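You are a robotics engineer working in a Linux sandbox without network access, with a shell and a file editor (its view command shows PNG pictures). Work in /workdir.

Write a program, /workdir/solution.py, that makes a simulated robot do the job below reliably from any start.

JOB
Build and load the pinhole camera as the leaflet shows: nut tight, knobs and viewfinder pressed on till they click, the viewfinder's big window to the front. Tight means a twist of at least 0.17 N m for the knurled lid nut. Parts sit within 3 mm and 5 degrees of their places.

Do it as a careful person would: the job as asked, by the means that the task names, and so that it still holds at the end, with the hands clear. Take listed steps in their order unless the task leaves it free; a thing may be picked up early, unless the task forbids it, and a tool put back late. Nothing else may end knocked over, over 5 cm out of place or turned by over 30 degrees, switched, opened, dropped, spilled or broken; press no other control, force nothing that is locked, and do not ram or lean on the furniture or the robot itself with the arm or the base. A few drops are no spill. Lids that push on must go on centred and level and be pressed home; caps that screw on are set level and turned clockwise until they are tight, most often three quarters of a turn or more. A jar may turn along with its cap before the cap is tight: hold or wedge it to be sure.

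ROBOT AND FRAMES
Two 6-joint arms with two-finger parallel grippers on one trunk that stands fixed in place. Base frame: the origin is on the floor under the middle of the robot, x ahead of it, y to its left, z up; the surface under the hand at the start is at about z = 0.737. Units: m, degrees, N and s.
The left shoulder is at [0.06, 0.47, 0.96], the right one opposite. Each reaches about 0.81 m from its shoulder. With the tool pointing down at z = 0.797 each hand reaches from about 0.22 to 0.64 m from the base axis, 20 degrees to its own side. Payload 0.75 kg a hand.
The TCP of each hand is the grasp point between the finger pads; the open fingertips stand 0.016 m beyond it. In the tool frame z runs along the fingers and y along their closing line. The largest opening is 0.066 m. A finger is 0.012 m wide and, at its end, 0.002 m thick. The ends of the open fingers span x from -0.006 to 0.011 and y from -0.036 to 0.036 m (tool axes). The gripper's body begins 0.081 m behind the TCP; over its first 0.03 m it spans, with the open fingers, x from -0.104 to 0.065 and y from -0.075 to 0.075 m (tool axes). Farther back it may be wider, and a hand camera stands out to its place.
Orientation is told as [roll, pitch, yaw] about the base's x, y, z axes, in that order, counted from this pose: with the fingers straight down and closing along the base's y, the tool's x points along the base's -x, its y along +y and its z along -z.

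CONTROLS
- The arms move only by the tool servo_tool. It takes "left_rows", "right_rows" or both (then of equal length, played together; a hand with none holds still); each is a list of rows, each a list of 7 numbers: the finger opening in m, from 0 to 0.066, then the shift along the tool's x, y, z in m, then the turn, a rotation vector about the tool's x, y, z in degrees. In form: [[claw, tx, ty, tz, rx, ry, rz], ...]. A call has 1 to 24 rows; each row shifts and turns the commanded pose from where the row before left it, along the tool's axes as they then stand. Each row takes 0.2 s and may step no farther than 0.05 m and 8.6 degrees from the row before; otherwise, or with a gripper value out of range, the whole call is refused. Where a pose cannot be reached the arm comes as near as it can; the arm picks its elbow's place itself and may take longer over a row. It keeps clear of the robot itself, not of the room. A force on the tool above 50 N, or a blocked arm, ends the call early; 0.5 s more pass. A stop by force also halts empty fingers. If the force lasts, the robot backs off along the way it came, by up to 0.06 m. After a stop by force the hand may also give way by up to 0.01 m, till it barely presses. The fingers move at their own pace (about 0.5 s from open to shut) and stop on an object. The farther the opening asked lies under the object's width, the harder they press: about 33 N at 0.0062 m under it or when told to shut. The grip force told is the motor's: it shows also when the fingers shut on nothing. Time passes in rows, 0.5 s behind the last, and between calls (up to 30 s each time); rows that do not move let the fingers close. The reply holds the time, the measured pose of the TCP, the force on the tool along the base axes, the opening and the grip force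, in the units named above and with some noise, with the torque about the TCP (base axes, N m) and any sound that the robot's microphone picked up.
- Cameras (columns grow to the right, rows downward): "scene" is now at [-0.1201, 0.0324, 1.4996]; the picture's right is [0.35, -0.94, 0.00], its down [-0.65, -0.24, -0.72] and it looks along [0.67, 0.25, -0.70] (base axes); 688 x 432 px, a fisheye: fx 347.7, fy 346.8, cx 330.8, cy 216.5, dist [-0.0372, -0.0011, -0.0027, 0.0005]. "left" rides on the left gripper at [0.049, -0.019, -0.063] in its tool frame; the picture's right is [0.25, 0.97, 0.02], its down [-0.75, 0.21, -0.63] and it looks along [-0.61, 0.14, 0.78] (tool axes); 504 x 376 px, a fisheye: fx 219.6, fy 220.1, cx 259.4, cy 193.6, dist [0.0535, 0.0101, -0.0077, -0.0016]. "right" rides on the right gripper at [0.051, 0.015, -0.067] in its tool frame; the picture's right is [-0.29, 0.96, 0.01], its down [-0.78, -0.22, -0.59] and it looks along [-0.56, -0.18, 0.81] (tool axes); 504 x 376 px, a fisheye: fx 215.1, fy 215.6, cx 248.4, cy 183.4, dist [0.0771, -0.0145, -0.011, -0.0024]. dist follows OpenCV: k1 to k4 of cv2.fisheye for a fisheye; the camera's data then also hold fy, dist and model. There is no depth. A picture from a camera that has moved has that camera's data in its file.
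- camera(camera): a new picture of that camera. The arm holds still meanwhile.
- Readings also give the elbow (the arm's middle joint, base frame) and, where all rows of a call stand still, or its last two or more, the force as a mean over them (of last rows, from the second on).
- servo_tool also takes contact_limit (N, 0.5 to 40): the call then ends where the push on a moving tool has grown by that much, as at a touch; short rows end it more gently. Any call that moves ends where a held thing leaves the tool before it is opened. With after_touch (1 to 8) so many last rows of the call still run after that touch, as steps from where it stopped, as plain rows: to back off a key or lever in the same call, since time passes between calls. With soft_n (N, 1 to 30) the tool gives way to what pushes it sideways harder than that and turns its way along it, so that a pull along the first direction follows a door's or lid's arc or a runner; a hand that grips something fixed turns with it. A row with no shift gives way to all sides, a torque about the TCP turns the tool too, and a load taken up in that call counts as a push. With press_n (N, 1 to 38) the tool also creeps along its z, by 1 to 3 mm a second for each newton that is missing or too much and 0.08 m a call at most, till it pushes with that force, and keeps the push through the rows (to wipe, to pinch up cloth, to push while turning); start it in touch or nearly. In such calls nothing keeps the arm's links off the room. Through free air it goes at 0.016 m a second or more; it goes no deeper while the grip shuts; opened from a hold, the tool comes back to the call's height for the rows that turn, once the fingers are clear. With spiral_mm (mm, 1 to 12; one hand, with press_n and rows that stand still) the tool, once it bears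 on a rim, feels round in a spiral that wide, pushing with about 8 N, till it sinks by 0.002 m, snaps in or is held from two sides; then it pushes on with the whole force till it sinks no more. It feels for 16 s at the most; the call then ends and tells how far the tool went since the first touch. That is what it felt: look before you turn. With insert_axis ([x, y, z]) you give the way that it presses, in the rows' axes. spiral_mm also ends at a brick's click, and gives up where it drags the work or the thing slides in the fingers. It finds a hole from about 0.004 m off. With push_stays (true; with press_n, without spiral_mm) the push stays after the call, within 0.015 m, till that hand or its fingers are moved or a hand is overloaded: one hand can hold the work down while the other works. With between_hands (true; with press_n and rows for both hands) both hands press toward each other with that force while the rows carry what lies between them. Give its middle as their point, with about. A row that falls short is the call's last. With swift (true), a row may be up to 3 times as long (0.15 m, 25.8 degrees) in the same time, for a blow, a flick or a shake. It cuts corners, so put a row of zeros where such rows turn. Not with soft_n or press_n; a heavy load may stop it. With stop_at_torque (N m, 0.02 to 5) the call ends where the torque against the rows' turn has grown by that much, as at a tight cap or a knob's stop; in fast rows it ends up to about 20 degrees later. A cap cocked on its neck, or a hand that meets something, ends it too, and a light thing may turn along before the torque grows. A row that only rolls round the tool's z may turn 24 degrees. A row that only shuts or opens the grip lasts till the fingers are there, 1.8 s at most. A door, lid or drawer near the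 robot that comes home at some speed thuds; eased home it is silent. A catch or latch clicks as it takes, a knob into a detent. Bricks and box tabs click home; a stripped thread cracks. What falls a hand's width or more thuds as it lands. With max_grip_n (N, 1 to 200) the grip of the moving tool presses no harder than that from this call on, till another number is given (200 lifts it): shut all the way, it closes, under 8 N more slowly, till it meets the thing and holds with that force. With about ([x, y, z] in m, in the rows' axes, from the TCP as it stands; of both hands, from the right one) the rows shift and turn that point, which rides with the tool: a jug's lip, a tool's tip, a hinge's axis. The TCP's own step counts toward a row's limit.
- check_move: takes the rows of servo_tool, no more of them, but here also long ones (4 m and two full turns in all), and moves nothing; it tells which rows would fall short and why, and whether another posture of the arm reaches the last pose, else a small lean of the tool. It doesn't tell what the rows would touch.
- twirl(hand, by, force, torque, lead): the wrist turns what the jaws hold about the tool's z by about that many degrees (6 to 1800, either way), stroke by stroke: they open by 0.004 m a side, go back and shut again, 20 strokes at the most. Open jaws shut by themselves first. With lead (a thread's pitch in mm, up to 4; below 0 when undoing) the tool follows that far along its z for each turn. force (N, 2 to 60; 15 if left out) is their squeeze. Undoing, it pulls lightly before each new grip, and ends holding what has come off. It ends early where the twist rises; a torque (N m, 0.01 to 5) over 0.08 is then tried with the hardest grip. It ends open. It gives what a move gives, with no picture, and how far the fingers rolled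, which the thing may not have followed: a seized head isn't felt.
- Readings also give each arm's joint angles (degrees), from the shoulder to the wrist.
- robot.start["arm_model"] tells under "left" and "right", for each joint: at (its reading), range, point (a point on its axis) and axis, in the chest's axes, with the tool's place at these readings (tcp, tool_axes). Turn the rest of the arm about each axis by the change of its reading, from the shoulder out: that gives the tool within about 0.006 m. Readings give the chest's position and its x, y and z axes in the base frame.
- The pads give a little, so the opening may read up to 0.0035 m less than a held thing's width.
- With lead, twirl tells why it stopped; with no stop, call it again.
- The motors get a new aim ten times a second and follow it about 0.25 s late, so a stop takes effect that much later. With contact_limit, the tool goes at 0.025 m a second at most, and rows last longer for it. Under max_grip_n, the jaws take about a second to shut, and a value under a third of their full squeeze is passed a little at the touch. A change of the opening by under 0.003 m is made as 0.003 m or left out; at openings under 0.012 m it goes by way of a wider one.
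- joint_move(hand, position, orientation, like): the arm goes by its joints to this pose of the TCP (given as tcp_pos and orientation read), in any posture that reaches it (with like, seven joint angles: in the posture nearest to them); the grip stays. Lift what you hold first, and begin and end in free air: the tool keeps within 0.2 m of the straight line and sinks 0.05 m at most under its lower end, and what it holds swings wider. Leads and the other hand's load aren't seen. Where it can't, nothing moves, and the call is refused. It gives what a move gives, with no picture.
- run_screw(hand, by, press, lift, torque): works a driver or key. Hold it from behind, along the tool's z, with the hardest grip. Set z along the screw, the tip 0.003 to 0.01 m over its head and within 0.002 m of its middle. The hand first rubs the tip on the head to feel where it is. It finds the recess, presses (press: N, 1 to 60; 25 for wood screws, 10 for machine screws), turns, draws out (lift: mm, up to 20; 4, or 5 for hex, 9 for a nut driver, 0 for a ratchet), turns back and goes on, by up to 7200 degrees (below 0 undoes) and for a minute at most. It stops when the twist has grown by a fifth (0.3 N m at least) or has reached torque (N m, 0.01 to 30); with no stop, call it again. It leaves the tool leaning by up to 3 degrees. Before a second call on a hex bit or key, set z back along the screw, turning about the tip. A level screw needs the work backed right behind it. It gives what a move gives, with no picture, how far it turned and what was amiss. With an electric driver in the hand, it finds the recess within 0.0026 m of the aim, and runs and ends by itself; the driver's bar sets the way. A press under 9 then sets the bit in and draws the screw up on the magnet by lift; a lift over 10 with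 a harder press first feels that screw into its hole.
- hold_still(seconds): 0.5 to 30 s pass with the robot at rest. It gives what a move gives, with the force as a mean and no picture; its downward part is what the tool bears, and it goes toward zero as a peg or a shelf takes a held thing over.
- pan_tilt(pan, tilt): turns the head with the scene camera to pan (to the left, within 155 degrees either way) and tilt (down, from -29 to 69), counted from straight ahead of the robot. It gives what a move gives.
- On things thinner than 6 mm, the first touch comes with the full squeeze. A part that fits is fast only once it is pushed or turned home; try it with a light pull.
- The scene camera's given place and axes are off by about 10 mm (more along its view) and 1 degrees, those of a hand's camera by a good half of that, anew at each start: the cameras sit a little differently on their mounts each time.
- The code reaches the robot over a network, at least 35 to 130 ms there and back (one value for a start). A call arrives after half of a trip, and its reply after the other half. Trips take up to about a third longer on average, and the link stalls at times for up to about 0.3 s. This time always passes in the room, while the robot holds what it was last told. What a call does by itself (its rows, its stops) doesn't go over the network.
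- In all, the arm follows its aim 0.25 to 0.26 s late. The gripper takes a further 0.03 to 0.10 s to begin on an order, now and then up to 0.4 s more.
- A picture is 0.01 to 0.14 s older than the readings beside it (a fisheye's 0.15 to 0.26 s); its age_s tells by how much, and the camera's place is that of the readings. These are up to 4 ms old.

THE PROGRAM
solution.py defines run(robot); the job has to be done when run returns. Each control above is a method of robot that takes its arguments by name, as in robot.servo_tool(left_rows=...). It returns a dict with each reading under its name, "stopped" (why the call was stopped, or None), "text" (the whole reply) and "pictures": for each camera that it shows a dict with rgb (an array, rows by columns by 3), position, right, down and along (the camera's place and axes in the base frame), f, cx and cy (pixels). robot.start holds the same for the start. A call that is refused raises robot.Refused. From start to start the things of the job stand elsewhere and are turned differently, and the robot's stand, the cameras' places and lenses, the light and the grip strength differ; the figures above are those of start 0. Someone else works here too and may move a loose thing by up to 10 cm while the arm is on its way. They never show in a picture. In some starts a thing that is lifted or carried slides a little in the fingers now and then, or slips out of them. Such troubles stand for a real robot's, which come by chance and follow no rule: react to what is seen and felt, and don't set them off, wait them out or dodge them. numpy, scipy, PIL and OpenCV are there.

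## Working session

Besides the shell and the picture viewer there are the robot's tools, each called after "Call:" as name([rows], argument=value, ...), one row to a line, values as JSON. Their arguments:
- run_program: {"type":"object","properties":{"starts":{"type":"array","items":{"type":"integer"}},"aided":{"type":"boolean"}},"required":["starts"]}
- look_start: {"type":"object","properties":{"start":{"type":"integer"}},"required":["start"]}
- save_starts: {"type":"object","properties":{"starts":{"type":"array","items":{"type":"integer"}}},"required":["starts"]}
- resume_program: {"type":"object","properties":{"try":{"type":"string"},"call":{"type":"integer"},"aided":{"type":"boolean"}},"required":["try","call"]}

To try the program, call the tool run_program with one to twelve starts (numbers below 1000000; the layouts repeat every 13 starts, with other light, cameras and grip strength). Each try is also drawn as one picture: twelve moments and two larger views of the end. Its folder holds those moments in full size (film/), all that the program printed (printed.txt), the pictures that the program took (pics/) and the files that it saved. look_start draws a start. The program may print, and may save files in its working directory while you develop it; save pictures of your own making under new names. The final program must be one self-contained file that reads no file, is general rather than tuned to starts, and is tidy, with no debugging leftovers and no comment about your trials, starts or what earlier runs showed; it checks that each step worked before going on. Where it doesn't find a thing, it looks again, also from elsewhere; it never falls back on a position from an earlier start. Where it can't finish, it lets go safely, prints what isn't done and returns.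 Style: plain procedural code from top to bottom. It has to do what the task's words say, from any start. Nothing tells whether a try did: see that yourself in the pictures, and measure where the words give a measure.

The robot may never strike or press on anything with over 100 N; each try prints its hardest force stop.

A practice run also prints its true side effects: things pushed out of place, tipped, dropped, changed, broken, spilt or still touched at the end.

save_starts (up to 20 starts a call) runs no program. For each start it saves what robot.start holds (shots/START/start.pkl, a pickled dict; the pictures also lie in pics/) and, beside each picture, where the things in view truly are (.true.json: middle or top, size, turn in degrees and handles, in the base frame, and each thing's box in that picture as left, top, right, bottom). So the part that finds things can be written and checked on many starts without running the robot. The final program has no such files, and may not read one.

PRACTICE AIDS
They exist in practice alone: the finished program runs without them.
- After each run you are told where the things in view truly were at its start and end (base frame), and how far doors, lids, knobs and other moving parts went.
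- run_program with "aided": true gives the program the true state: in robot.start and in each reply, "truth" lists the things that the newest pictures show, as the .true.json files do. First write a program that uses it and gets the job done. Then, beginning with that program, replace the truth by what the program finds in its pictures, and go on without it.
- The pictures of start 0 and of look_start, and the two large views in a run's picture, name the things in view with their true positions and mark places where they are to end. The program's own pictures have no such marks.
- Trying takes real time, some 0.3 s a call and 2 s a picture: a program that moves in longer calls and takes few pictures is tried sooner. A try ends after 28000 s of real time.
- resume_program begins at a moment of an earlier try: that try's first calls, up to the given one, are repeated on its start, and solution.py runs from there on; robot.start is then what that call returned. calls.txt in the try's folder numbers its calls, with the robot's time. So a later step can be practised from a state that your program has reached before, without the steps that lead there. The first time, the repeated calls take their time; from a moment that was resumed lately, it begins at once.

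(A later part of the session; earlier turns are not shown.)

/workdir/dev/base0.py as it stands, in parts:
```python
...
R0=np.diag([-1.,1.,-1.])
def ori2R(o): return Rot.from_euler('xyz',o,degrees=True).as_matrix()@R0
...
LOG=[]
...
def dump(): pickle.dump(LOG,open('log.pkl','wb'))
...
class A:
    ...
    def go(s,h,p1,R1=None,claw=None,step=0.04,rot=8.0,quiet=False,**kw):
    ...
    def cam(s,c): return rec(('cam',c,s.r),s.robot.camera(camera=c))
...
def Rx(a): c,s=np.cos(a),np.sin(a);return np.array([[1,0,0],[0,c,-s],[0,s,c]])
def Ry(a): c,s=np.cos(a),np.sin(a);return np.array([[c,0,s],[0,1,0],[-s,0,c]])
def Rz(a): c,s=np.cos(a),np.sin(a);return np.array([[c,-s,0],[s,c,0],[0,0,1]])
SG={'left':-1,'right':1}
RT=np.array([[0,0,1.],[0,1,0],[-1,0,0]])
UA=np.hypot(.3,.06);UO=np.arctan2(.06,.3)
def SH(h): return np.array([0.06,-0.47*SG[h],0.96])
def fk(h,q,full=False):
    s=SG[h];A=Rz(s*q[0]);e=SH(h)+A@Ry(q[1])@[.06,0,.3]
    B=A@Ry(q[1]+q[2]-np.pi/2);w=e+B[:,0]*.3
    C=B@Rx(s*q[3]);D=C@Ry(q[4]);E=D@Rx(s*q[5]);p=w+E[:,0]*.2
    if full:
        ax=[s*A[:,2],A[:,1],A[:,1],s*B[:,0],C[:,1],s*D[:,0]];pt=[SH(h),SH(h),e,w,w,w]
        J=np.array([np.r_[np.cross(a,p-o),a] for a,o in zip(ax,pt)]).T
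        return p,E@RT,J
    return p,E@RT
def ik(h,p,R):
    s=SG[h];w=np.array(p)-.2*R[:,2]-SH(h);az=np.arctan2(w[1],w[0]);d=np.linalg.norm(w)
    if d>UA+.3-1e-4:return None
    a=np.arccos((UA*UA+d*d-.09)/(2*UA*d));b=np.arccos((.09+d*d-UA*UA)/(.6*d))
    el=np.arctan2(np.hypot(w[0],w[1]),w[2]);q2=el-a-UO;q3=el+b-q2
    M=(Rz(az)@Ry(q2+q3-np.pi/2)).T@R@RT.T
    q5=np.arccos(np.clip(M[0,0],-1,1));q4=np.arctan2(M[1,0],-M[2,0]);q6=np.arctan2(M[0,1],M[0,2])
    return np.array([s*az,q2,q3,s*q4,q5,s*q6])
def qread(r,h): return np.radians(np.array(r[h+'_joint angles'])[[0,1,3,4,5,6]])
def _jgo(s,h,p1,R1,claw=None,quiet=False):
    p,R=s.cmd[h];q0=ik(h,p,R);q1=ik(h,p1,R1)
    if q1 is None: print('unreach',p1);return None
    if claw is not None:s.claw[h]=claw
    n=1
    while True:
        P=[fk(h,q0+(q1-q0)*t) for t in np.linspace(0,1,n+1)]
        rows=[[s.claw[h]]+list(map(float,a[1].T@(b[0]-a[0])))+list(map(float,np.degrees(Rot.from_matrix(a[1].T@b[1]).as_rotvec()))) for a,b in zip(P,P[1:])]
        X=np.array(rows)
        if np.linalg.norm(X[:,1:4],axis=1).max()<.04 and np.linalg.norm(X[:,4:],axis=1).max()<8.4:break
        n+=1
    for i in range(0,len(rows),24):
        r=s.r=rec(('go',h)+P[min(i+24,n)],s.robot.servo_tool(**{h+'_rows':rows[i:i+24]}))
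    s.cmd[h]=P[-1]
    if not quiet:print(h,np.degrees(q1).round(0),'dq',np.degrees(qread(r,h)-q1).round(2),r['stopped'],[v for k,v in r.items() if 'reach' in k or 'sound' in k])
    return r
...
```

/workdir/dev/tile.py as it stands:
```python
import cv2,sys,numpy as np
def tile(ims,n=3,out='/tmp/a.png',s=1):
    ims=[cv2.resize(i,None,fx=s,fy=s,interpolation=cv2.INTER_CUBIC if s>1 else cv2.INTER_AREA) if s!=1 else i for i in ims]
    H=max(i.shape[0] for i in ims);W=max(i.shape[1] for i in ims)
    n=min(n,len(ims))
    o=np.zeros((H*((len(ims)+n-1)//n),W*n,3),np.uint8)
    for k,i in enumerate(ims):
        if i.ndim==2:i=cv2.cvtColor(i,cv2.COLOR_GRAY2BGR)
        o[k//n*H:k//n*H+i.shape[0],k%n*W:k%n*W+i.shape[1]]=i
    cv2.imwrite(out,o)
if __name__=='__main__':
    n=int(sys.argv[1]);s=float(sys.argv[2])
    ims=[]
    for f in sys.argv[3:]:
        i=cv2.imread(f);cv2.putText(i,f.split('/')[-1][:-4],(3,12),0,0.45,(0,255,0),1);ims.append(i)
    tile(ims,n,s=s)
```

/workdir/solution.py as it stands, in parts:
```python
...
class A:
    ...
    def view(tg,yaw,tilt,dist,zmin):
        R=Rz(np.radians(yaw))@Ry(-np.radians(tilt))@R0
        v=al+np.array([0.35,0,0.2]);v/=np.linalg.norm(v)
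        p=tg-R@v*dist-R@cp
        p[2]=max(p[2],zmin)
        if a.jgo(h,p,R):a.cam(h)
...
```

View /tmp/a.png

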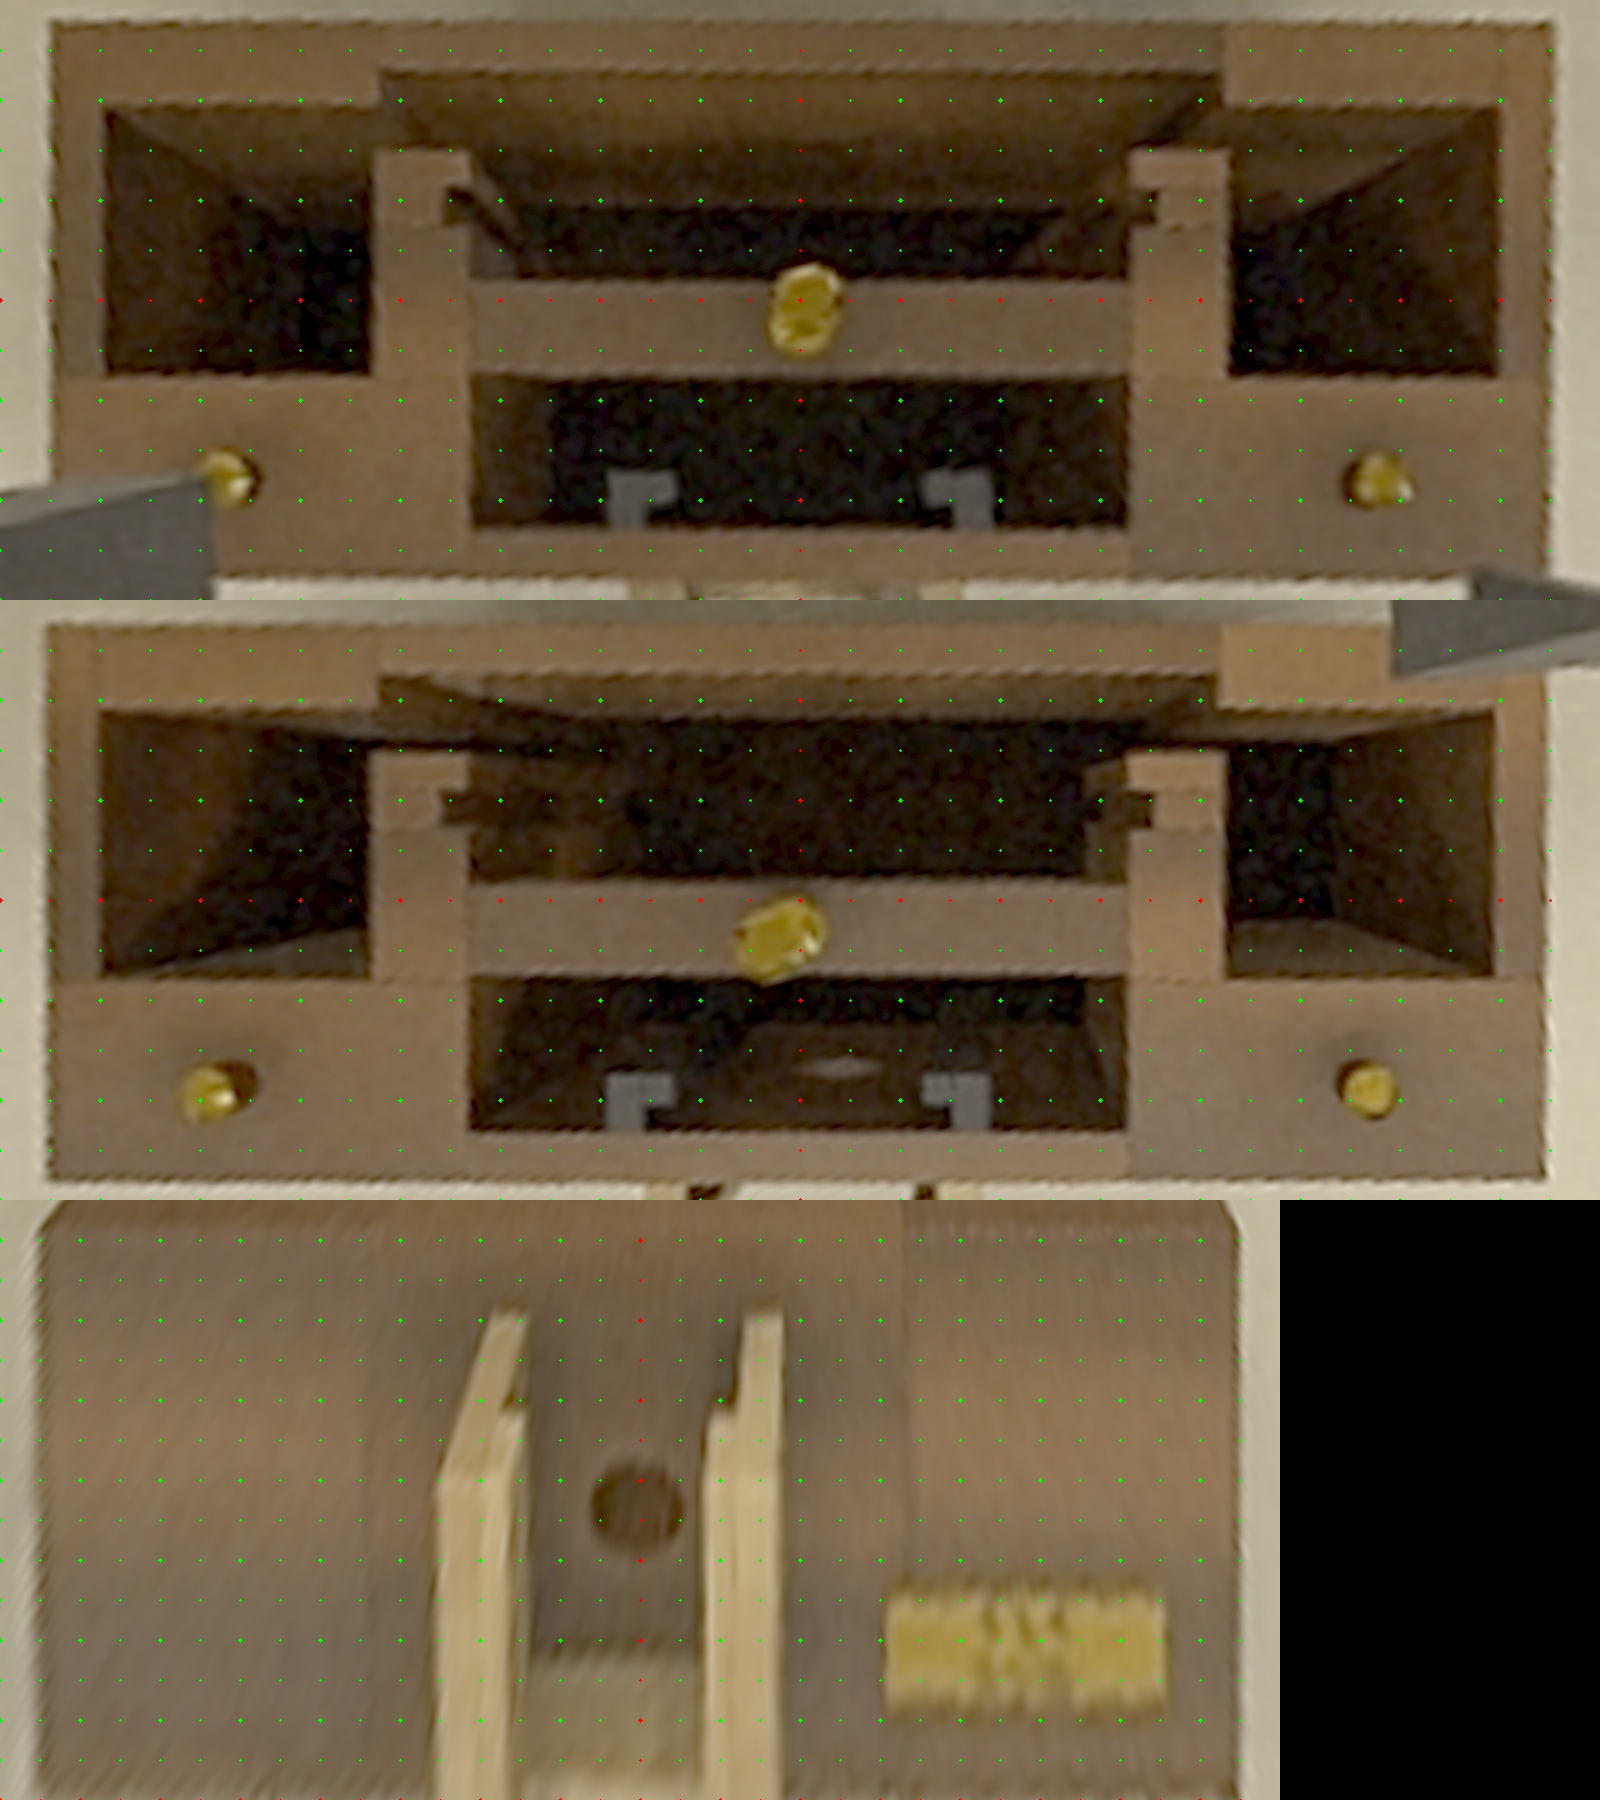

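```bash
cd /workdir; mkdir -p src; cat > src/a_geom.py <<'E'
import cv2
import numpy as np
from scipy import ndimage
from scipy.optimize import least_squares, linear_sum_assignment
from scipy.spatial.transform import Rotation

MM = 0.001
DEG = np.pi / 180
X, Y, Z = np.eye(3)
HANDS = ("left", "right")
OTHER = {"left": "right", "right": "left"}


# ---------------------------------------------------------------- poses (4 x 4 matrices)

def unit(v):
    v = np.asarray(v, float)
    return v / np.maximum(np.linalg.norm(v, axis=-1, keepdims=True), 1e-12)


def length(v):
    return float(np.linalg.norm(v))


def shift(x, y=None, z=None):
    pose = np.eye(4)
    pose[:3, 3] = x if y is None else (x, y, z)
    return pose


def turn(vector):
    pose = np.eye(4)
    pose[:3, :3] = cv2.Rodrigues(np.array(vector, float))[0]
    return pose


def frame(x_axis, y_axis, z_axis, origin):
    pose = np.eye(4)
    pose[:3] = np.column_stack([x_axis, y_axis, z_axis, origin])
    return pose


def inv(pose):
    back = np.eye(4)
    back[:3, :3] = pose[:3, :3].T
    back[:3, 3] = -pose[:3, :3].T @ pose[:3, 3]
    return back


def apply(pose, points):
    return np.asarray(points) @ pose[:3, :3].T + pose[:3, 3]


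def moved(pose, step):
    """The pose shifted by step[:3] and turned about its own origin by step[3:], in outer axes."""
    new = turn(step[3:]) @ pose
    new[:3, 3] = pose[:3, 3] + step[:3]
    return new


def gap(pose, goal):
    """The step that takes pose to goal."""
    spin = Rotation.from_matrix(goal[:3, :3] @ pose[:3, :3].T).as_rotvec()
    return np.concatenate([goal[:3, 3] - pose[:3, 3], spin])


def angle_between(a, b):
    return float(np.arccos(np.clip(unit(a) @ unit(b), -1, 1)))


def heading(v):
    return float(np.arctan2(v[1], v[0]))


def wrap(angle):
    return (angle + np.pi) % (2 * np.pi) - np.pi


E
cat > src/c_vision.py <<'E'
# ---------------------------------------------------------------- cameras and ray casting

def project(view, points):
    """Pixels of points in a fisheye view."""
    p = apply(inv(view["pose"]), points)
    off = np.hypot(p[..., 0], p[..., 1]) + 1e-12
    angle = np.arctan2(off, p[..., 2])
    bent = angle * np.polyval([*view["dist"][::-1], 1], np.minimum(angle, 1.4) ** 2) / off
    return np.stack([view["cx"] + view["f"] * bent * p[..., 0], view["cy"] + view["fy"] * bent * p[..., 1]], -1)


def rays(view, pixels):
    """Directions in which the pixels of a view look."""
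    pixels = np.asarray(pixels, float)
    x = (pixels[..., 0] - view["cx"]) / view["f"]
    y = (pixels[..., 1] - view["cy"]) / view["fy"]
    bent = np.hypot(x, y) + 1e-12
    table = np.linspace(0, 1.4, 300)
    angle = np.interp(bent, table * np.polyval([*view["dist"][::-1], 1], table ** 2), table)
    side = np.sin(angle) / bent
    return np.stack([x * side, y * side, np.cos(angle)], -1) @ view["pose"][:3, :3].T


def on_level(view, pixels, height):
    """Where the pixels' rays meet a level plane."""
    eye, way = view["pose"][:3, 3], rays(view, pixels)
    return eye + way * ((height - eye[2]) / np.minimum(way[..., 2:], -1e-3))


def sample(image, pixels):
    pixels = np.asarray(pixels, np.float32)
    flat = pixels.ndim == 2
    values = cv2.remap(image, pixels[None] if flat else pixels, None, cv2.INTER_LINEAR, borderMode=cv2.BORDER_CONSTANT)
    return values[0] if flat else values


def cast(shape, eye, ways):
    """Distance and paint of the first solid of a shape that each ray meets (inf and -1 for none)."""
    depth = np.full(len(ways), np.inf)
    paint = np.full(len(ways), -1)
    wx, wy, wz = np.where(np.abs(ways) < 1e-9, 1e-9, ways).T
    for is_round, low, high, colour in shape["solids"]:
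        a, b = (low[2] - eye[2]) / wz, (high[2] - eye[2]) / wz
        near, far = np.minimum(a, b), np.maximum(a, b)
        if is_round:
            ex, ey = eye[:2] - (low[:2] + high[:2]) / 2
            flat = wx * wx + wy * wy
            middle = -(ex * wx + ey * wy) / flat
            square = middle ** 2 - (ex * ex + ey * ey - (high[0] - low[0]) ** 2 / 4) / flat
            half = np.where(square > 0, np.sqrt(np.abs(square)), -1.0)
            near, far = np.maximum(near, middle - half), np.minimum(far, middle + half)
        else:
            for axis, w in enumerate((wx, wy)):
                a, b = (low[axis] - eye[axis]) / w, (high[axis] - eye[axis]) / w
                near, far = np.maximum(near, np.minimum(a, b)), np.minimum(far, np.maximum(a, b))
        hit = (near < far) & (near > 0) & (near < depth)
        depth[hit], paint[hit] = near[hit], colour
    return depth, paint


def cast_all(view, placed, pixels):
    """Distance, paint and number of the nearest of several (shape, pose) pairs at each pixel."""
    eye, ways = view["pose"][:3, 3], rays(view, pixels)
    depth = np.full(len(ways), np.inf)
    paint = np.zeros(len(ways), int)
    owner = np.full(len(ways), -1)
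    for number, (shape, pose) in enumerate(placed):
        middle = apply(pose, shape["middle"]) - eye
        close = np.flatnonzero(middle @ middle - (ways @ middle) ** 2 < shape["radius"] ** 2)
        if len(close):
            d, p = cast(shape, apply(inv(pose), eye), ways[close] @ pose[:3, :3])
            nearer = d < depth[close]
            depth[close[nearer]], paint[close[nearer]], owner[close[nearer]] = d[nearer], p[nearer], number
    return depth, paint, owner


# ---------------------------------------------------------------- fitting a shape to the edges in a picture

def outline(view, shape, pose, others):
    """The edge points of a shape that should show in a view: points, picture normals, colour steps."""
    eye = apply(inv(pose), view["pose"][:3, 3])
    points, along = [shape["edge_points"]], [shape["edge_ways"]]
    for is_round, low, high, _ in shape["solids"]:
        centre, radius = (low[:2] + high[:2]) / 2, (high[0] - low[0]) / 2
        away = length(eye[:2] - centre)
        heights = np.arange(low[2] + shape["spacing"] / 2, high[2], shape["spacing"])
        if is_round and away > radius and len(heights):
            for sign in (-1, 1):
                a = heading(eye[:2] - centre) + sign * np.arccos(radius / away)
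                points.append(np.append(centre + radius * np.array([np.cos(a), np.sin(a)]), 0) + heights[:, None] * Z)
                along.append(np.tile(Z, (len(heights), 1)))
    points, along = np.vstack(points), np.vstack(along)
    pixels = project(view, apply(pose, points))
    normals = unit(project(view, apply(pose, points + 1e-4 * along)) - pixels)[:, ::-1] * (1, -1)
    free = sample(view["free"], pixels) > 0.99
    points, pixels, normals = points[free], pixels[free], normals[free]
    n = len(points)
    probes = np.vstack([pixels + k * normals for k in (-0.02, 0.02, -1.3, 1.3)])
    depth, paint, owner = (a.reshape(4, n) for a in cast_all(view, [(shape, pose), *others], probes))
    own = np.abs(depth[:2].min(0) - np.linalg.norm(points - eye, axis=1)) < 0.7 * MM
    step = COLOURS[paint[1]] - COLOURS[paint[0]]
    shows = own & (np.linalg.norm(step, axis=1) > 0.12) & (paint[0] == paint[2]) & (paint[1] == paint[3])
    return points[shows], normals[shows], step[shows]


def edge_peaks(view, pixels, normals, steps, reach):
    """Along each normal, the places (in pixels) and strengths of colour steps like the expected one."""
    offsets = np.arange(-reach - 1.5, reach + 1.75, 0.5)
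    path = pixels[:, None] + offsets[:, None] * normals[:, None]
    sideways = 0.7 * (normals[:, ::-1] * (1, -1))[:, None]
    colour = (sample(view["image"], path + sideways) + sample(view["image"], path - sideways)) / 2
    slope = colour[:, 4:] + colour[:, 3:-1] - colour[:, 1:-3] - colour[:, :-4]
    size = np.linalg.norm(steps, axis=1)[:, None]
    match = np.einsum("nkc,nc->nk", slope, steps) / size
    alike = np.clip(match / (np.linalg.norm(slope, axis=2) + 1e-6), 0, 1)[:, 1:-1]
    before, here, after = match[:, :-2], match[:, 1:-1], match[:, 2:]
    peak = (here > before) & (here >= after) & (sample(view["free"], path)[:, 3:-3] > 0.99)
    place = offsets[3:-3] + np.clip(0.25 * (after - before) / np.maximum(2 * here - before - after, 1e-9), -0.25, 0.25)
    strength = np.clip((here - 0.04) / (0.6 * size), 0, 1) * alike ** 2 * peak
    best = np.argsort(-strength, axis=1)[:, :4]
    return np.take_along_axis(place, best, 1), np.take_along_axis(strength, best, 1)


def fit_edges(view, shape, pose, freedom, others=(), reaches=(8, 4, 2), centre=None):
    """Fit a shape's pose to a view. The columns of freedom are the steps (one sigma each) it may take from centre.

    Gives the pose, the share of the outline that was found, and the information matrix of the fit."""
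    centre = pose if centre is None else centre
    amount = np.linalg.lstsq(freedom, gap(centre, pose), rcond=None)[0]
    found = {"pose": pose, "share": 0.0, "count": 0, "information": np.zeros((6, 6))}
    for reach in reaches:
        points, normals, steps = outline(view, shape, pose, others)
        if len(points) < 12:
            return {**found, "share": 0.0}
        world = apply(pose, points)
        pixels = project(view, world)
        place, strength = edge_peaks(view, pixels, normals, steps, reach)
        pull = np.column_stack([np.sum((project(view, world + 1e-5 * e) - pixels) * normals, 1) / 1e-5 for e in (X, Y, Z)])
        full = np.hstack([pull, np.cross(world - pose[:3, 3], pull)])
        slopes = full @ freedom
        worth = min(1.0, 150 / len(points)) / EDGE_NOISE ** 2
        change = np.zeros(len(amount))
        for width in reach * np.array([0.8, 0.6, 0.45, 0.35, 0.3, 0.3]):
            miss = place - (slopes @ change)[:, None]
            vote = strength * np.exp(-0.5 * (miss / width) ** 2)
            total = vote.sum(1)
            target = (vote * place).sum(1) / (total + 1e-9)
            weight = total / (total + 0.3) * worth / max(1.0, width) ** 2
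            normal_matrix = slopes.T @ (slopes * weight[:, None]) + np.eye(len(amount))
            change = np.linalg.solve(normal_matrix, slopes.T @ (weight * target) - amount)
        amount = amount + change
        pose = moved(centre, freedom @ amount)
        miss = place - (slopes @ change)[:, None]
        hit = (np.minimum(2.5 * strength, 1) * np.exp(-0.5 * (miss / 0.8) ** 2)).max(1)
        found = {"pose": pose, "share": float(hit.mean()), "count": len(points),
                 "information": full.T @ (full * weight[:, None])}
    return found


E
cat > src/b_shapes.py <<'E'
# ---------------------------------------------------------------- the kit's shapes, in mm at nominal size

PAINTS = {                      # colour relative to the table top
    "table": (1.0, 1.0, 1.0), "wood": (0.47, 0.28, 0.2), "hollow": (0.12, 0.07, 0.05),
    "brass": (0.95, 0.72, 0.2), "pale": (1.0, 0.82, 0.65), "steel": (0.3, 0.3, 0.33),
    "black": (0.15, 0.15, 0.17),
}
COLOURS = np.array(list(PAINTS.values()))
EDGE_NOISE = 0.35               # pixels
TOP = 71.0                      # the body's rim


def box(x0, x1, y0, y1, z0, z1, paint):
    return [(False, (x0, y0, z0), (x1, y1, z1), paint)]


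def rod(x, y, radius, z0, z1, paint):
    return [(True, (x - radius, y - radius, z0), (x + radius, y + radius, z1), paint)]


def mirrored(solids):
    return solids + [(r, (-hi[0], *lo[1:]), (-lo[0], *hi[1:]), paint) for r, lo, hi, paint in solids]


SOLIDS = {
    "body": box(-75, 75, -28, 28, 0, TOP, "wood")
    + box(-33, 33, -23, -7.5, 70, TOP + 0.02, "hollow") + box(-33, 33, 2.1, 23, 70, TOP + 0.02, "hollow")
    + rod(0, -2.7, 3.5, TOP, 90, "brass")
    + mirrored(box(42.8, 69.7, -7.7, 19.3, 70, TOP + 0.02, "hollow") + box(32, 42.3, 15, 23, 70, TOP + 0.02, "hollow")
               + box(42, 43, 15, 19.3, 70, TOP + 0.02, "hollow") + box(32, 35.7, 7.3, 11.3, 70, TOP + 0.02, "hollow")
               + rod(57, -18, 2.5, TOP, 75, "brass")
               + box(15.4, 19.2, -23, -17, 70, TOP + 0.04, "steel") + box(12.5, 16, -20, -17, 70, TOP + 0.04, "steel")
               + box(13.8, 17.8, -36, -28, 14, 61, "pale") + box(10.5, 14, -36, -32.5, 14, 61, "pale")),
}


def make_shape(solids, scale):
    """Solids in metres, with points along all their edges."""
    solids = [(r, np.array(lo) * scale * MM, np.array(hi) * scale * MM, list(PAINTS).index(p)) for r, lo, hi, p in solids]
    low, high = np.min([s[1] for s in solids], 0), np.max([s[2] for s in solids], 0)
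    spacing = float(np.clip(length(high - low) / 80, 0.8 * MM, 2 * MM))
    points, ways = [], []
    for is_round, lo, hi, _ in solids:
        if is_round:
            radius = (hi[0] - lo[0]) / 2
            a = np.linspace(0, 2 * np.pi, max(12, int(2 * np.pi * radius / spacing)), endpoint=False)
            out = np.column_stack([np.cos(a), np.sin(a), 0 * a])
            for z in (lo[2], hi[2]):
                points.append(np.append((lo[:2] + hi[:2]) / 2, z) + radius * out)
                ways.append(np.cross(Z, out))
            continue
        for axis in range(3):
            count = int(np.ceil((hi[axis] - lo[axis]) / spacing))
            for first in (lo, hi):
                for second in (lo, hi):
                    p = np.zeros((count, 3))
                    p[:, axis] = lo[axis] + (np.arange(count) + 0.5) / count * (hi[axis] - lo[axis])
                    p[:, axis - 1], p[:, axis - 2] = first[axis - 1], second[axis - 2]
                    points.append(p)
                    ways.append(np.tile(np.eye(3)[axis], (count, 1)))
    return {"solids": solids, "low": low, "high": high, "middle": (low + high) / 2, "radius": length(high - low) / 2 + MM,
            "spacing": spacing, "edge_points": np.vstack(points), "edge_ways": np.vstack(ways)}


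E
cat > dev/v.py <<'E'
import sys,pickle,time;sys.path.insert(0,'/workdir/dev')
exec(open('/workdir/dev/base0.py').read())
for f in ('a_geom','b_shapes','c_vision'): exec(open(f'/workdir/src/{f}.py').read())
from tile import tile
np.set_printoptions(suppress=True,linewidth=200,precision=3)
def mkview(c):
    v={k:c[k] for k in('f','fy','cx','cy','dist','rgb')}
    R=Rotation.from_matrix(np.column_stack([c['right'],c['down'],c['along']])).as_matrix()
    v['pose']=frame(*R.T,c['position'])
    im=c['rgb'].astype(np.float32);h,w=im.shape[:2]
    g=np.dstack(np.meshgrid(np.arange(w),np.arange(h)))
    P=on_level(v,g,.74);ok=(P[...,0]>.28)&(P[...,0]<.75)&(abs(P[...,1])<.55)
    px=im[ok] if ok.sum()>500 else im.reshape(-1,3);b=px.min(1);white=np.median(px[b>0.8*np.percentile(b,90)],0)
    v['image']=im/white;v['white']=white
    fr=(np.hypot(g[...,0]-v['cx'],g[...,1]-v['cy'])<(243 if w<600 else 340)).astype(np.float32);fr[:2]=fr[-2:]=0;fr[:,:2]=fr[:,-2:]=0
    v['free']=fr
    return v
def draw(v,placed,s=3,pad=15,gam=.6,flip=True,box=None):
    im=(255*(v['rgb'][...,::-1]/255.)**gam).astype(np.uint8);U=[]
    im=cv2.resize(im,None,fx=s,fy=s,interpolation=cv2.INTER_CUBIC)
    for k,(sh,T) in enumerate(placed):
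        p,n,st=outline(v,sh,T,[o for j,o in enumerate(placed) if j!=k]);u=project(v,apply(T,p));U.append(u)
        for a in u: cv2.circle(im,tuple(np.round(((a+.5)*s-.5)*16).astype(int)),10,[(0,255,0),(255,0,255),(255,255,0),(0,0,255)][k%4],-1,cv2.LINE_AA,4)
    if box is not None: a,b=np.array(box[:2])*s,np.array(box[2:])*s;im=im[a[1]:b[1],a[0]:b[0]]
    elif pad is not None and len(U[0]):
        a=np.maximum((U[0].min(0)-pad)*s,0).astype(int);b=((U[0].max(0)+pad)*s).astype(int);im=im[a[1]:b[1],a[0]:b[0]]
    return np.ascontiguousarray(im[::-1,::-1] if flip and v['rgb'].shape[1]<600 else im)
def tpose(r,h): p,R=pose(r,h);return frame(*R.T,p)
def loadrun(d):
    L=pickle.load(open(d+'/log.pkl','rb'));V=[]
    for t,r in L:
        if t[0]=='cam':
            v=mkview(r['pictures'][t[1]]);v['cam']=t[1];v['r']=t[2];v['truth']=r.get('truth');V.append(v)
    return L,V
F6=np.diag([.02]*3+[.1]*3)
def bodypose(t,s=None):
    s=s or t['size'][0]/.15
    return shift(t['centre'][0],t['centre'][1],t['centre'][2]-.0455*s)@turn(Z*t['yaw']*DEG)@shift(0,.004*s,0)
def search(v,sh,T,n=12,sig=.012,good=.7,F=F6,others=()):
    rng=np.random.default_rng(0);best=None
    for k in range(n):
        T0=moved(T,np.r_[rng.normal(0,sig,3),0,0,0]*(k>0))
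        f=fit_edges(v,sh,T0,F,others,reaches=(24,16,10,5,3,2))
        if best is None or f['share']>best['share']:best=f
        if f['share']>good:break
    return best
E
cat > /tmp/t.py <<'E'
exec(open('dev/v.py').read())
L,V=loadrun('runs/006_start1')
sh=make_shape(SOLIDS['body'],1.004);T=bodypose(L[0][1]['truth'][0])
ims=[]
for v in V[:14]:
    t=time.time();f=search(v,sh,T);g=gap(T,f['pose'])
    print(round(time.time()-t,2),round(f['share'],2),f['count'],g[:3]*1e3,g[3:]/DEG)
    ims.append(draw(v,[(sh,f['pose'])],2))
tile(ims[:12],4)
E
python3 /tmp/t.py
```

```text
0.04 0.88 663 [ 6.558  6.923 11.228] [-0.905  3.246  5.227]
0.04 0.88 580 [ 1.177 15.886 11.598] [-1.091  3.168  6.229]
0.04 0.77 613 [ 4.679  9.15  12.882] [-0.453  4.494  4.347]
0.04 0.91 577 [-9.289 16.724 13.948] [-1.111  2.813  5.565]
0.04 0.85 637 [-5.118 16.632 10.278] [-1.362  4.804  5.265]
0.38 0.85 624 [-18.215  11.927  16.563] [-0.766  3.149  4.83 ]
0.29 0.85 757 [-19.442  19.077   5.397] [-2.458  4.267  5.567]
0.16 0.83 622 [-22.003   1.645  18.793] [-0.633  3.51   5.253]
0.04 0.84 805 [-23.572   7.475   1.74 ] [-2.506  3.446  5.703]
0.15 0.82 536 [-17.515 -11.464  20.519] [-0.926  4.296  5.326]
0.04 0.77 676 [-19.494  -5.858   2.771] [-2.219  1.554  4.971]
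0.04 0.83 469 [ -4.136 -15.273  18.942] [-1.487  3.717  5.916]
0.04 0.83 568 [ -8.281 -14.412   5.324] [-1.13   1.401  4.669]
0.04 0.83 588 [ 5.069 -5.539 14.716] [-1.501  3.276  6.384]
```

View /tmp/a.png

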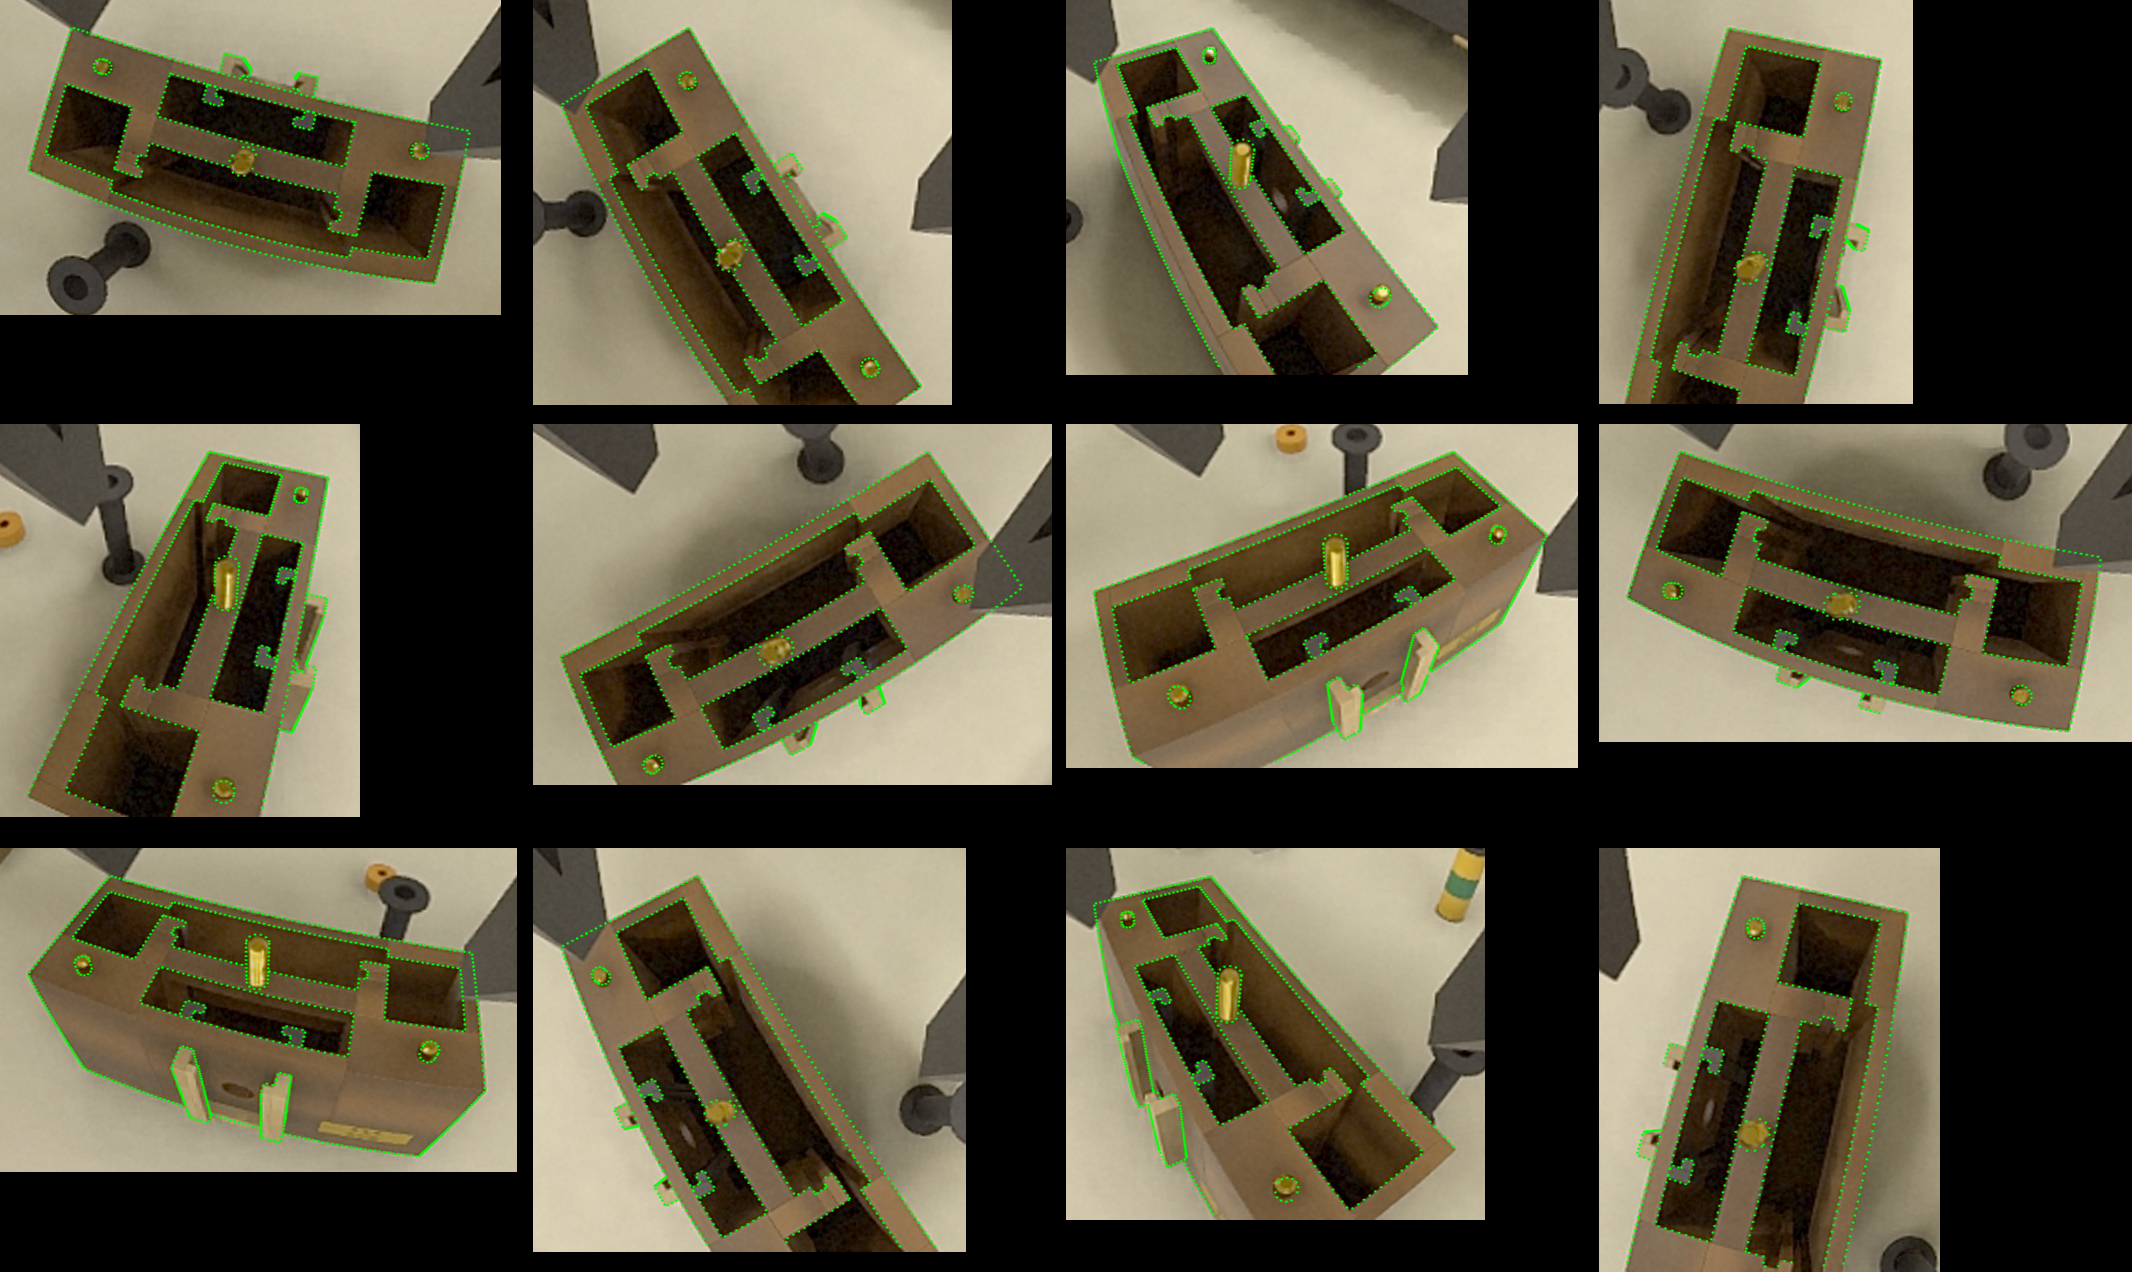

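```bash
cd /workdir; sed -i 's/UA=np.hypot(.3,.06);UO=np.arctan2(.06,.3)/UA=np.hypot(.3,.05955);UO=np.arctan2(.05955,.3)/; s/@\[.06,0,.3\]/@[.05955,0,.3]/; s/p=w+E\[:,0\]\*.2$/p=w+E[:,0]*.1997/; s/np.array(p)-.2\*R/np.array(p)-.1997*R/' dev/base0.py
cat dev/base0.py > solution.py; cat >> solution.py <<'E'
def run(robot):
    a=A(robot);t0=time.time()
    T={t['name']:t for t in robot.start['truth']}
    b=np.array(T['pinhole camera body']['centre'])
    rng=np.random.default_rng(1)
    for h in('left','right'): a.jgo(h,np.array([.3,-.4*SG[h],1.0]),ori2R([0,0,0]))
    for h in('left','right'):
        c=robot.start['pictures'][h];p,R=pose(robot.start,h)
        cp=R.T@(c['position']-p);al=R.T@c['along']
        a.jgo(h,np.array([.38,-.5*SG[h],.86]),ori2R([0,30,0]))
        for w in(.066,.04,.02,.0):
            a.go(h,a.cmd[h][0],claw=w);a.go(h,a.cmd[h][0],claw=w);print(a.r[h+'_grip_width']);a.cam(h)
        a.jgo(h,np.array([.33,-.1*SG[h],.95]),ori2R([0,0,0]),claw=.066)
        q0=ik(h,*a.cmd[h])
        amp=np.radians([1,2.4,1.6,1.6,1.6,1.2])
        for k in list(range(1,9))+list(range(7,-9,-1))+list(range(-7,1)):
            a.jgo(h,*fk(h,q0+amp*k/8*np.array([1,1,-1,1,1,1])),quiet=True);LOG[-1]=(('stair',)+LOG[-1][0][1:],LOG[-1][1])
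        n=0
        while n<16:
            yaw=rng.uniform(-180,180);R=Rz(np.radians(yaw))@Ry(-np.radians(rng.uniform(-40,15)))@Rx(np.radians(rng.uniform(-25,25)))@R0
            v=al+np.array([0.35,0,0.2]);v/=np.linalg.norm(v)
            p=b-R@v*rng.uniform(.17,.24)-R@cp
            q=ik(h,p,R)
            if q is None or p[2]<.89 or p[0]<.3 or q[2]<.5 or abs(q[5])>2.9 or q[4]>2.1 or q[4]<.3:continue
            a.jgo(h,p,R,quiet=True);a.jgo(h,p,R,quiet=True);a.cam(h);n+=1
        a.jgo(h,np.array([.3,-.4*SG[h],1.0]),ori2R([0,0,0]))
    print(time.time()-t0)
    dump()
E
sed -i 's/if not quiet:print(h,np.degrees(q1)/if 0:print(h,np.degrees(q1)/; s/if not quiet:print(h,.cmd/if 0:print(h,'"'"'cmd/' solution.py
```

```text
(no output)
```

Call:
run_program(starts=[0,1,12], aided=true)

```text
start 0: the program ran to its end; ended at 235 s after 199 calls; force stops 0; side effects: none; picture: runs/007_start0/film.png
truly, at the start (base frame, m): pinhole camera body middle [0.385, 0.053, 0.786], turned 62.0 degrees; film roll middle [0.633, 0.232, 0.77], turned 52.0 degrees; empty spool middle [0.454, 0.02, 0.77], turned 8.0 degrees; frame mask middle [0.57, 0.324, 0.775], turned 119.0 degrees; pinhole plate middle [0.53, 0.303, 0.775], turned -61.0 degrees; shutter slide middle [0.485, 0.278, 0.778], turned -63.0 degrees; camera lid middle [0.697, -0.274, 0.745], turned -51.0 degrees; knurled lid nut middle [0.667, -0.105, 0.743], turned 87.0 degrees; winding knob middle [0.644, -0.127, 0.752], turned -47.0 degrees; winding knob middle [0.521, -0.343, 0.752], turned -71.0 degrees; viewfinder middle [0.562, 0.194, 0.748], turned -72.0 degrees; slide holder middle [0.529, 0.302, 0.746], turned -61.0 degrees; knob holder middle [0.569, -0.25, 0.747], turned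 91.0 degrees
truly, at the end (base frame, m): pinhole camera body middle [0.385, 0.053, 0.786], turned 62.0 degrees; film roll middle [0.633, 0.232, 0.77], turned 52.0 degrees; empty spool middle [0.454, 0.02, 0.77], turned 8.0 degrees; frame mask middle [0.57, 0.324, 0.775], turned 119.0 degrees; pinhole plate middle [0.53, 0.303, 0.775], turned -61.0 degrees; shutter slide middle [0.485, 0.278, 0.778], turned -63.0 degrees; camera lid middle [0.697, -0.274, 0.745], turned -51.0 degrees; knurled lid nut middle [0.667, -0.105, 0.743], turned 87.0 degrees; winding knob middle [0.644, -0.127, 0.752], turned -47.0 degrees; winding knob middle [0.521, -0.343, 0.752], turned -71.0 degrees; viewfinder middle [0.562, 0.194, 0.748], turned -72.0 degrees; slide holder middle [0.529, 0.302, 0.746], turned -61.0 degrees; knob holder middle [0.569, -0.25, 0.747], turned 91.0 degrees
0.066
0.04
0.02
0.0
0.066
0.04
0.02
0.0
138.55298614501953

start 1: the program ran to its end; ended at 241 s after 200 calls; force stops 0; side effects: none; picture: runs/007_start1/film.png
truly, at the start (base frame, m): pinhole camera body middle [0.374, 0.069, 0.785], turned -111.0 degrees; film roll middle [0.61, 0.034, 0.771], turned -104.0 degrees; empty spool middle [0.424, -0.004, 0.771], turned 93.0 degrees; frame mask middle [0.632, 0.28, 0.776], turned 83.0 degrees; pinhole plate middle [0.586, 0.286, 0.776], turned -97.0 degrees; shutter slide middle [0.542, 0.292, 0.778], turned -98.0 degrees; camera lid middle [0.652, -0.403, 0.747], turned -11.0 degrees; winding knob middle [0.577, -0.236, 0.758], turned 46.0 degrees; winding knob middle [0.569, -0.28, 0.758], turned 76.0 degrees; viewfinder middle [0.578, 0.203, 0.75], turned -105.0 degrees; slide holder middle [0.588, 0.286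, 0.748], turned -97.0 degrees; knob holder middle [0.573, -0.258, 0.749], turned -100.0 degrees
truly, at the end (base frame, m): pinhole camera body middle [0.374, 0.069, 0.785], turned -111.0 degrees; film roll middle [0.61, 0.034, 0.771], turned -104.0 degrees; empty spool middle [0.424, -0.004, 0.771], turned 93.0 degrees; frame mask middle [0.632, 0.28, 0.776], turned 83.0 degrees; pinhole plate middle [0.586, 0.286, 0.776], turned -97.0 degrees; shutter slide middle [0.542, 0.292, 0.778], turned -98.0 degrees; camera lid middle [0.652, -0.403, 0.747], turned -11.0 degrees; knurled lid nut middle [0.498, -0.026, 0.746], turned 40.0 degrees; winding knob middle [0.577, -0.236, 0.758], turned 46.0 degrees; winding knob middle [0.569, -0.28, 0.758], turned 76.0 degrees; viewfinder middle [0.578, 0.203, 0.75], turned -105.0 degrees; knob holder middle [0.573, -0.258, 0.749], turned -100.0 degrees; slide holder middle [0.588, 0.286, 0.748], turned -97.0 degrees
0.066
0.04
0.02
0.0
0.066
0.04
0.02
0.0
140.06988549232483

start 12: the program ran to its end; ended at 263 s after 203 calls; force stops 0; side effects: none; picture: runs/007_start12/film.png
truly, at the start (base frame, m): pinhole camera body middle [0.452, -0.083, 0.791], turned -7.0 degrees; film roll middle [0.625, -0.181, 0.776], turned 51.0 degrees; empty spool middle [0.557, 0.209, 0.776], turned 126.0 degrees; frame mask middle [0.454, 0.227, 0.781], turned 149.0 degrees; pinhole plate middle [0.431, 0.189, 0.781], turned -31.0 degrees; shutter slide middle [0.408, 0.151, 0.783], turned 149.0 degrees; camera lid middle [0.702, -0.287, 0.751], turned -67.0 degrees; knurled lid nut middle [0.636, -0.096, 0.75], turned -52.0 degrees; winding knob middle [0.568, -0.293, 0.763], turned 69.0 degrees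; winding knob middle [0.602, -0.323, 0.763], turned -93.0 degrees; viewfinder middle [0.532, 0.096, 0.755], turned -166.0 degrees; slide holder middle [0.431, 0.188, 0.752], turned -31.0 degrees
truly, at the end (base frame, m): pinhole camera body middle [0.452, -0.083, 0.791], turned -7.0 degrees; film roll middle [0.625, -0.181, 0.776], turned 51.0 degrees; empty spool middle [0.557, 0.209, 0.776], turned 126.0 degrees; frame mask middle [0.454, 0.227, 0.781], turned 149.0 degrees; pinhole plate middle [0.431, 0.189, 0.781], turned -31.0 degrees; shutter slide middle [0.408, 0.151, 0.783], turned 149.0 degrees; camera lid middle [0.702, -0.287, 0.751], turned -67.0 degrees; knurled lid nut middle [0.636, -0.096, 0.75], turned -52.0 degrees; winding knob middle [0.568, -0.293, 0.763], turned 69.0 degrees; winding knob middle [0.602, -0.323, 0.763], turned -93.0 degrees; viewfinder middle [0.532, 0.096, 0.755], turned -166.0 degrees; slide holder middle [0.431, 0.188, 0.752], turned -31.0 degrees; knob holder middle [0.585, -0.308, 0.753], turned -42.0 degrees
0.066
0.0399
0.0201
0.0
0.066
0.0399
0.0201
0.0
152.2914605140686
```

```bash
cd /workdir; cat > dev/plot.py <<'E'
import cv2,numpy as np
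def plot(series,title='',w=460,h=260,lines=True):
    im=np.full((h,w,3),255,np.uint8)
    X=np.concatenate([np.asarray(s[0],float) for s in series]);Y=np.concatenate([np.asarray(s[1],float) for s in series])
    x0,x1,y0,y1=X.min(),X.max()+1e-9,Y.min(),Y.max()+1e-9
    f=lambda x,y:(int(45+(x-x0)/(x1-x0)*(w-55)),int(h-20-(y-y0)/(y1-y0)*(h-40)))
    for t in np.linspace(0,1,5):
        y=y0+t*(y1-y0);x=x0+t*(x1-x0)
        cv2.line(im,f(x0,y),f(x1,y),(225,225,225));cv2.putText(im,'%.3g'%y,(0,f(x0,y)[1]+4),0,.38,(0,0,0))
        cv2.line(im,f(x,y0),f(x,y1),(225,225,225));cv2.putText(im,'%.3g'%x,(f(x,y0)[0]-18,h-4),0,.38,(0,0,0))
    for k,(x,y) in enumerate(series):
        c=[(200,0,0),(0,0,220),(0,150,0),(0,150,220),(180,0,180),(0,0,0)][k%6];P=[f(a,b) for a,b in zip(x,y)]
        for p in P:cv2.circle(im,p,2,c,-1)
        if lines:cv2.polylines(im,[np.array(P)],False,c,1,cv2.LINE_AA)
    cv2.putText(im,title,(50,13),0,.45,(0,0,0));return im
E
cat > /tmp/t.py <<'E'
exec(open('dev/v.py').read())
from plot import plot
S=[[] for _ in range(12)]
for s in (0,1,12):
    L=pickle.load(open(f'runs/007_start{s}/log.pkl','rb'))
    for h in HANDS:
        D=[(ik(h,t[2],t[3]),qread(r,h),r) for t,r in L if t[0]=='stair' and t[1]==h]
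        qc=np.array([d[0] for d in D])/DEG;q=np.array([d[1] for d in D])/DEG
        print(np.mean([fk(h,d[1])[0]-pose(d[2],h)[0] for d in D],0)*1e3,D[0][2]['chest position'],q[0])
        tau=np.array([fk(h,d[1],True)[2].T@np.r_[d[2][h+'_force'],d[2][h+'_ft_torque']] for d in D])
        for j in range(6):
            S[j].append((qc[:,j]-qc[-1,j],q[:,j]-qc[-1,j]));S[6+j].append((qc[:,j]-q[:,j],tau[:,j]))
tile([plot(s,('q vs cmd %d' if k<6 else 'tau vs err %d')%(k%6)) for k,s in enumerate(S)],3)
E
python3 /tmp/t.py
```

```text
[-0.071  0.046  0.02 ] [-0.0003, -0.0001, 0.9599] [54.  22.8 81.4 -0.2 77.6 54.1]
[-0.052 -0.114 -0.074] [-0.0003, -0.0001, 0.9599] [53.8 23.1 81.5  0.  77.1 53.7]
[-0.124 -0.014  0.08 ] [0.0001, -0.0, 0.9601] [54.  22.7 82.1 -0.3 77.1 54.1]
[-0.015 -0.003  0.225] [0.0001, -0.0, 0.9601] [53.7 23.  81.4 -0.2 77.5 53.5]
[-0.152 -0.037  0.029] [-0.0001, 0.0001, 0.96] [54.  23.1 82.2  0.  76.9 53.9]
[-0.083  0.053 -0.038] [-0.0001, 0.0001, 0.96] [53.8 22.9 81.8  0.1 77.3 53.7]
```

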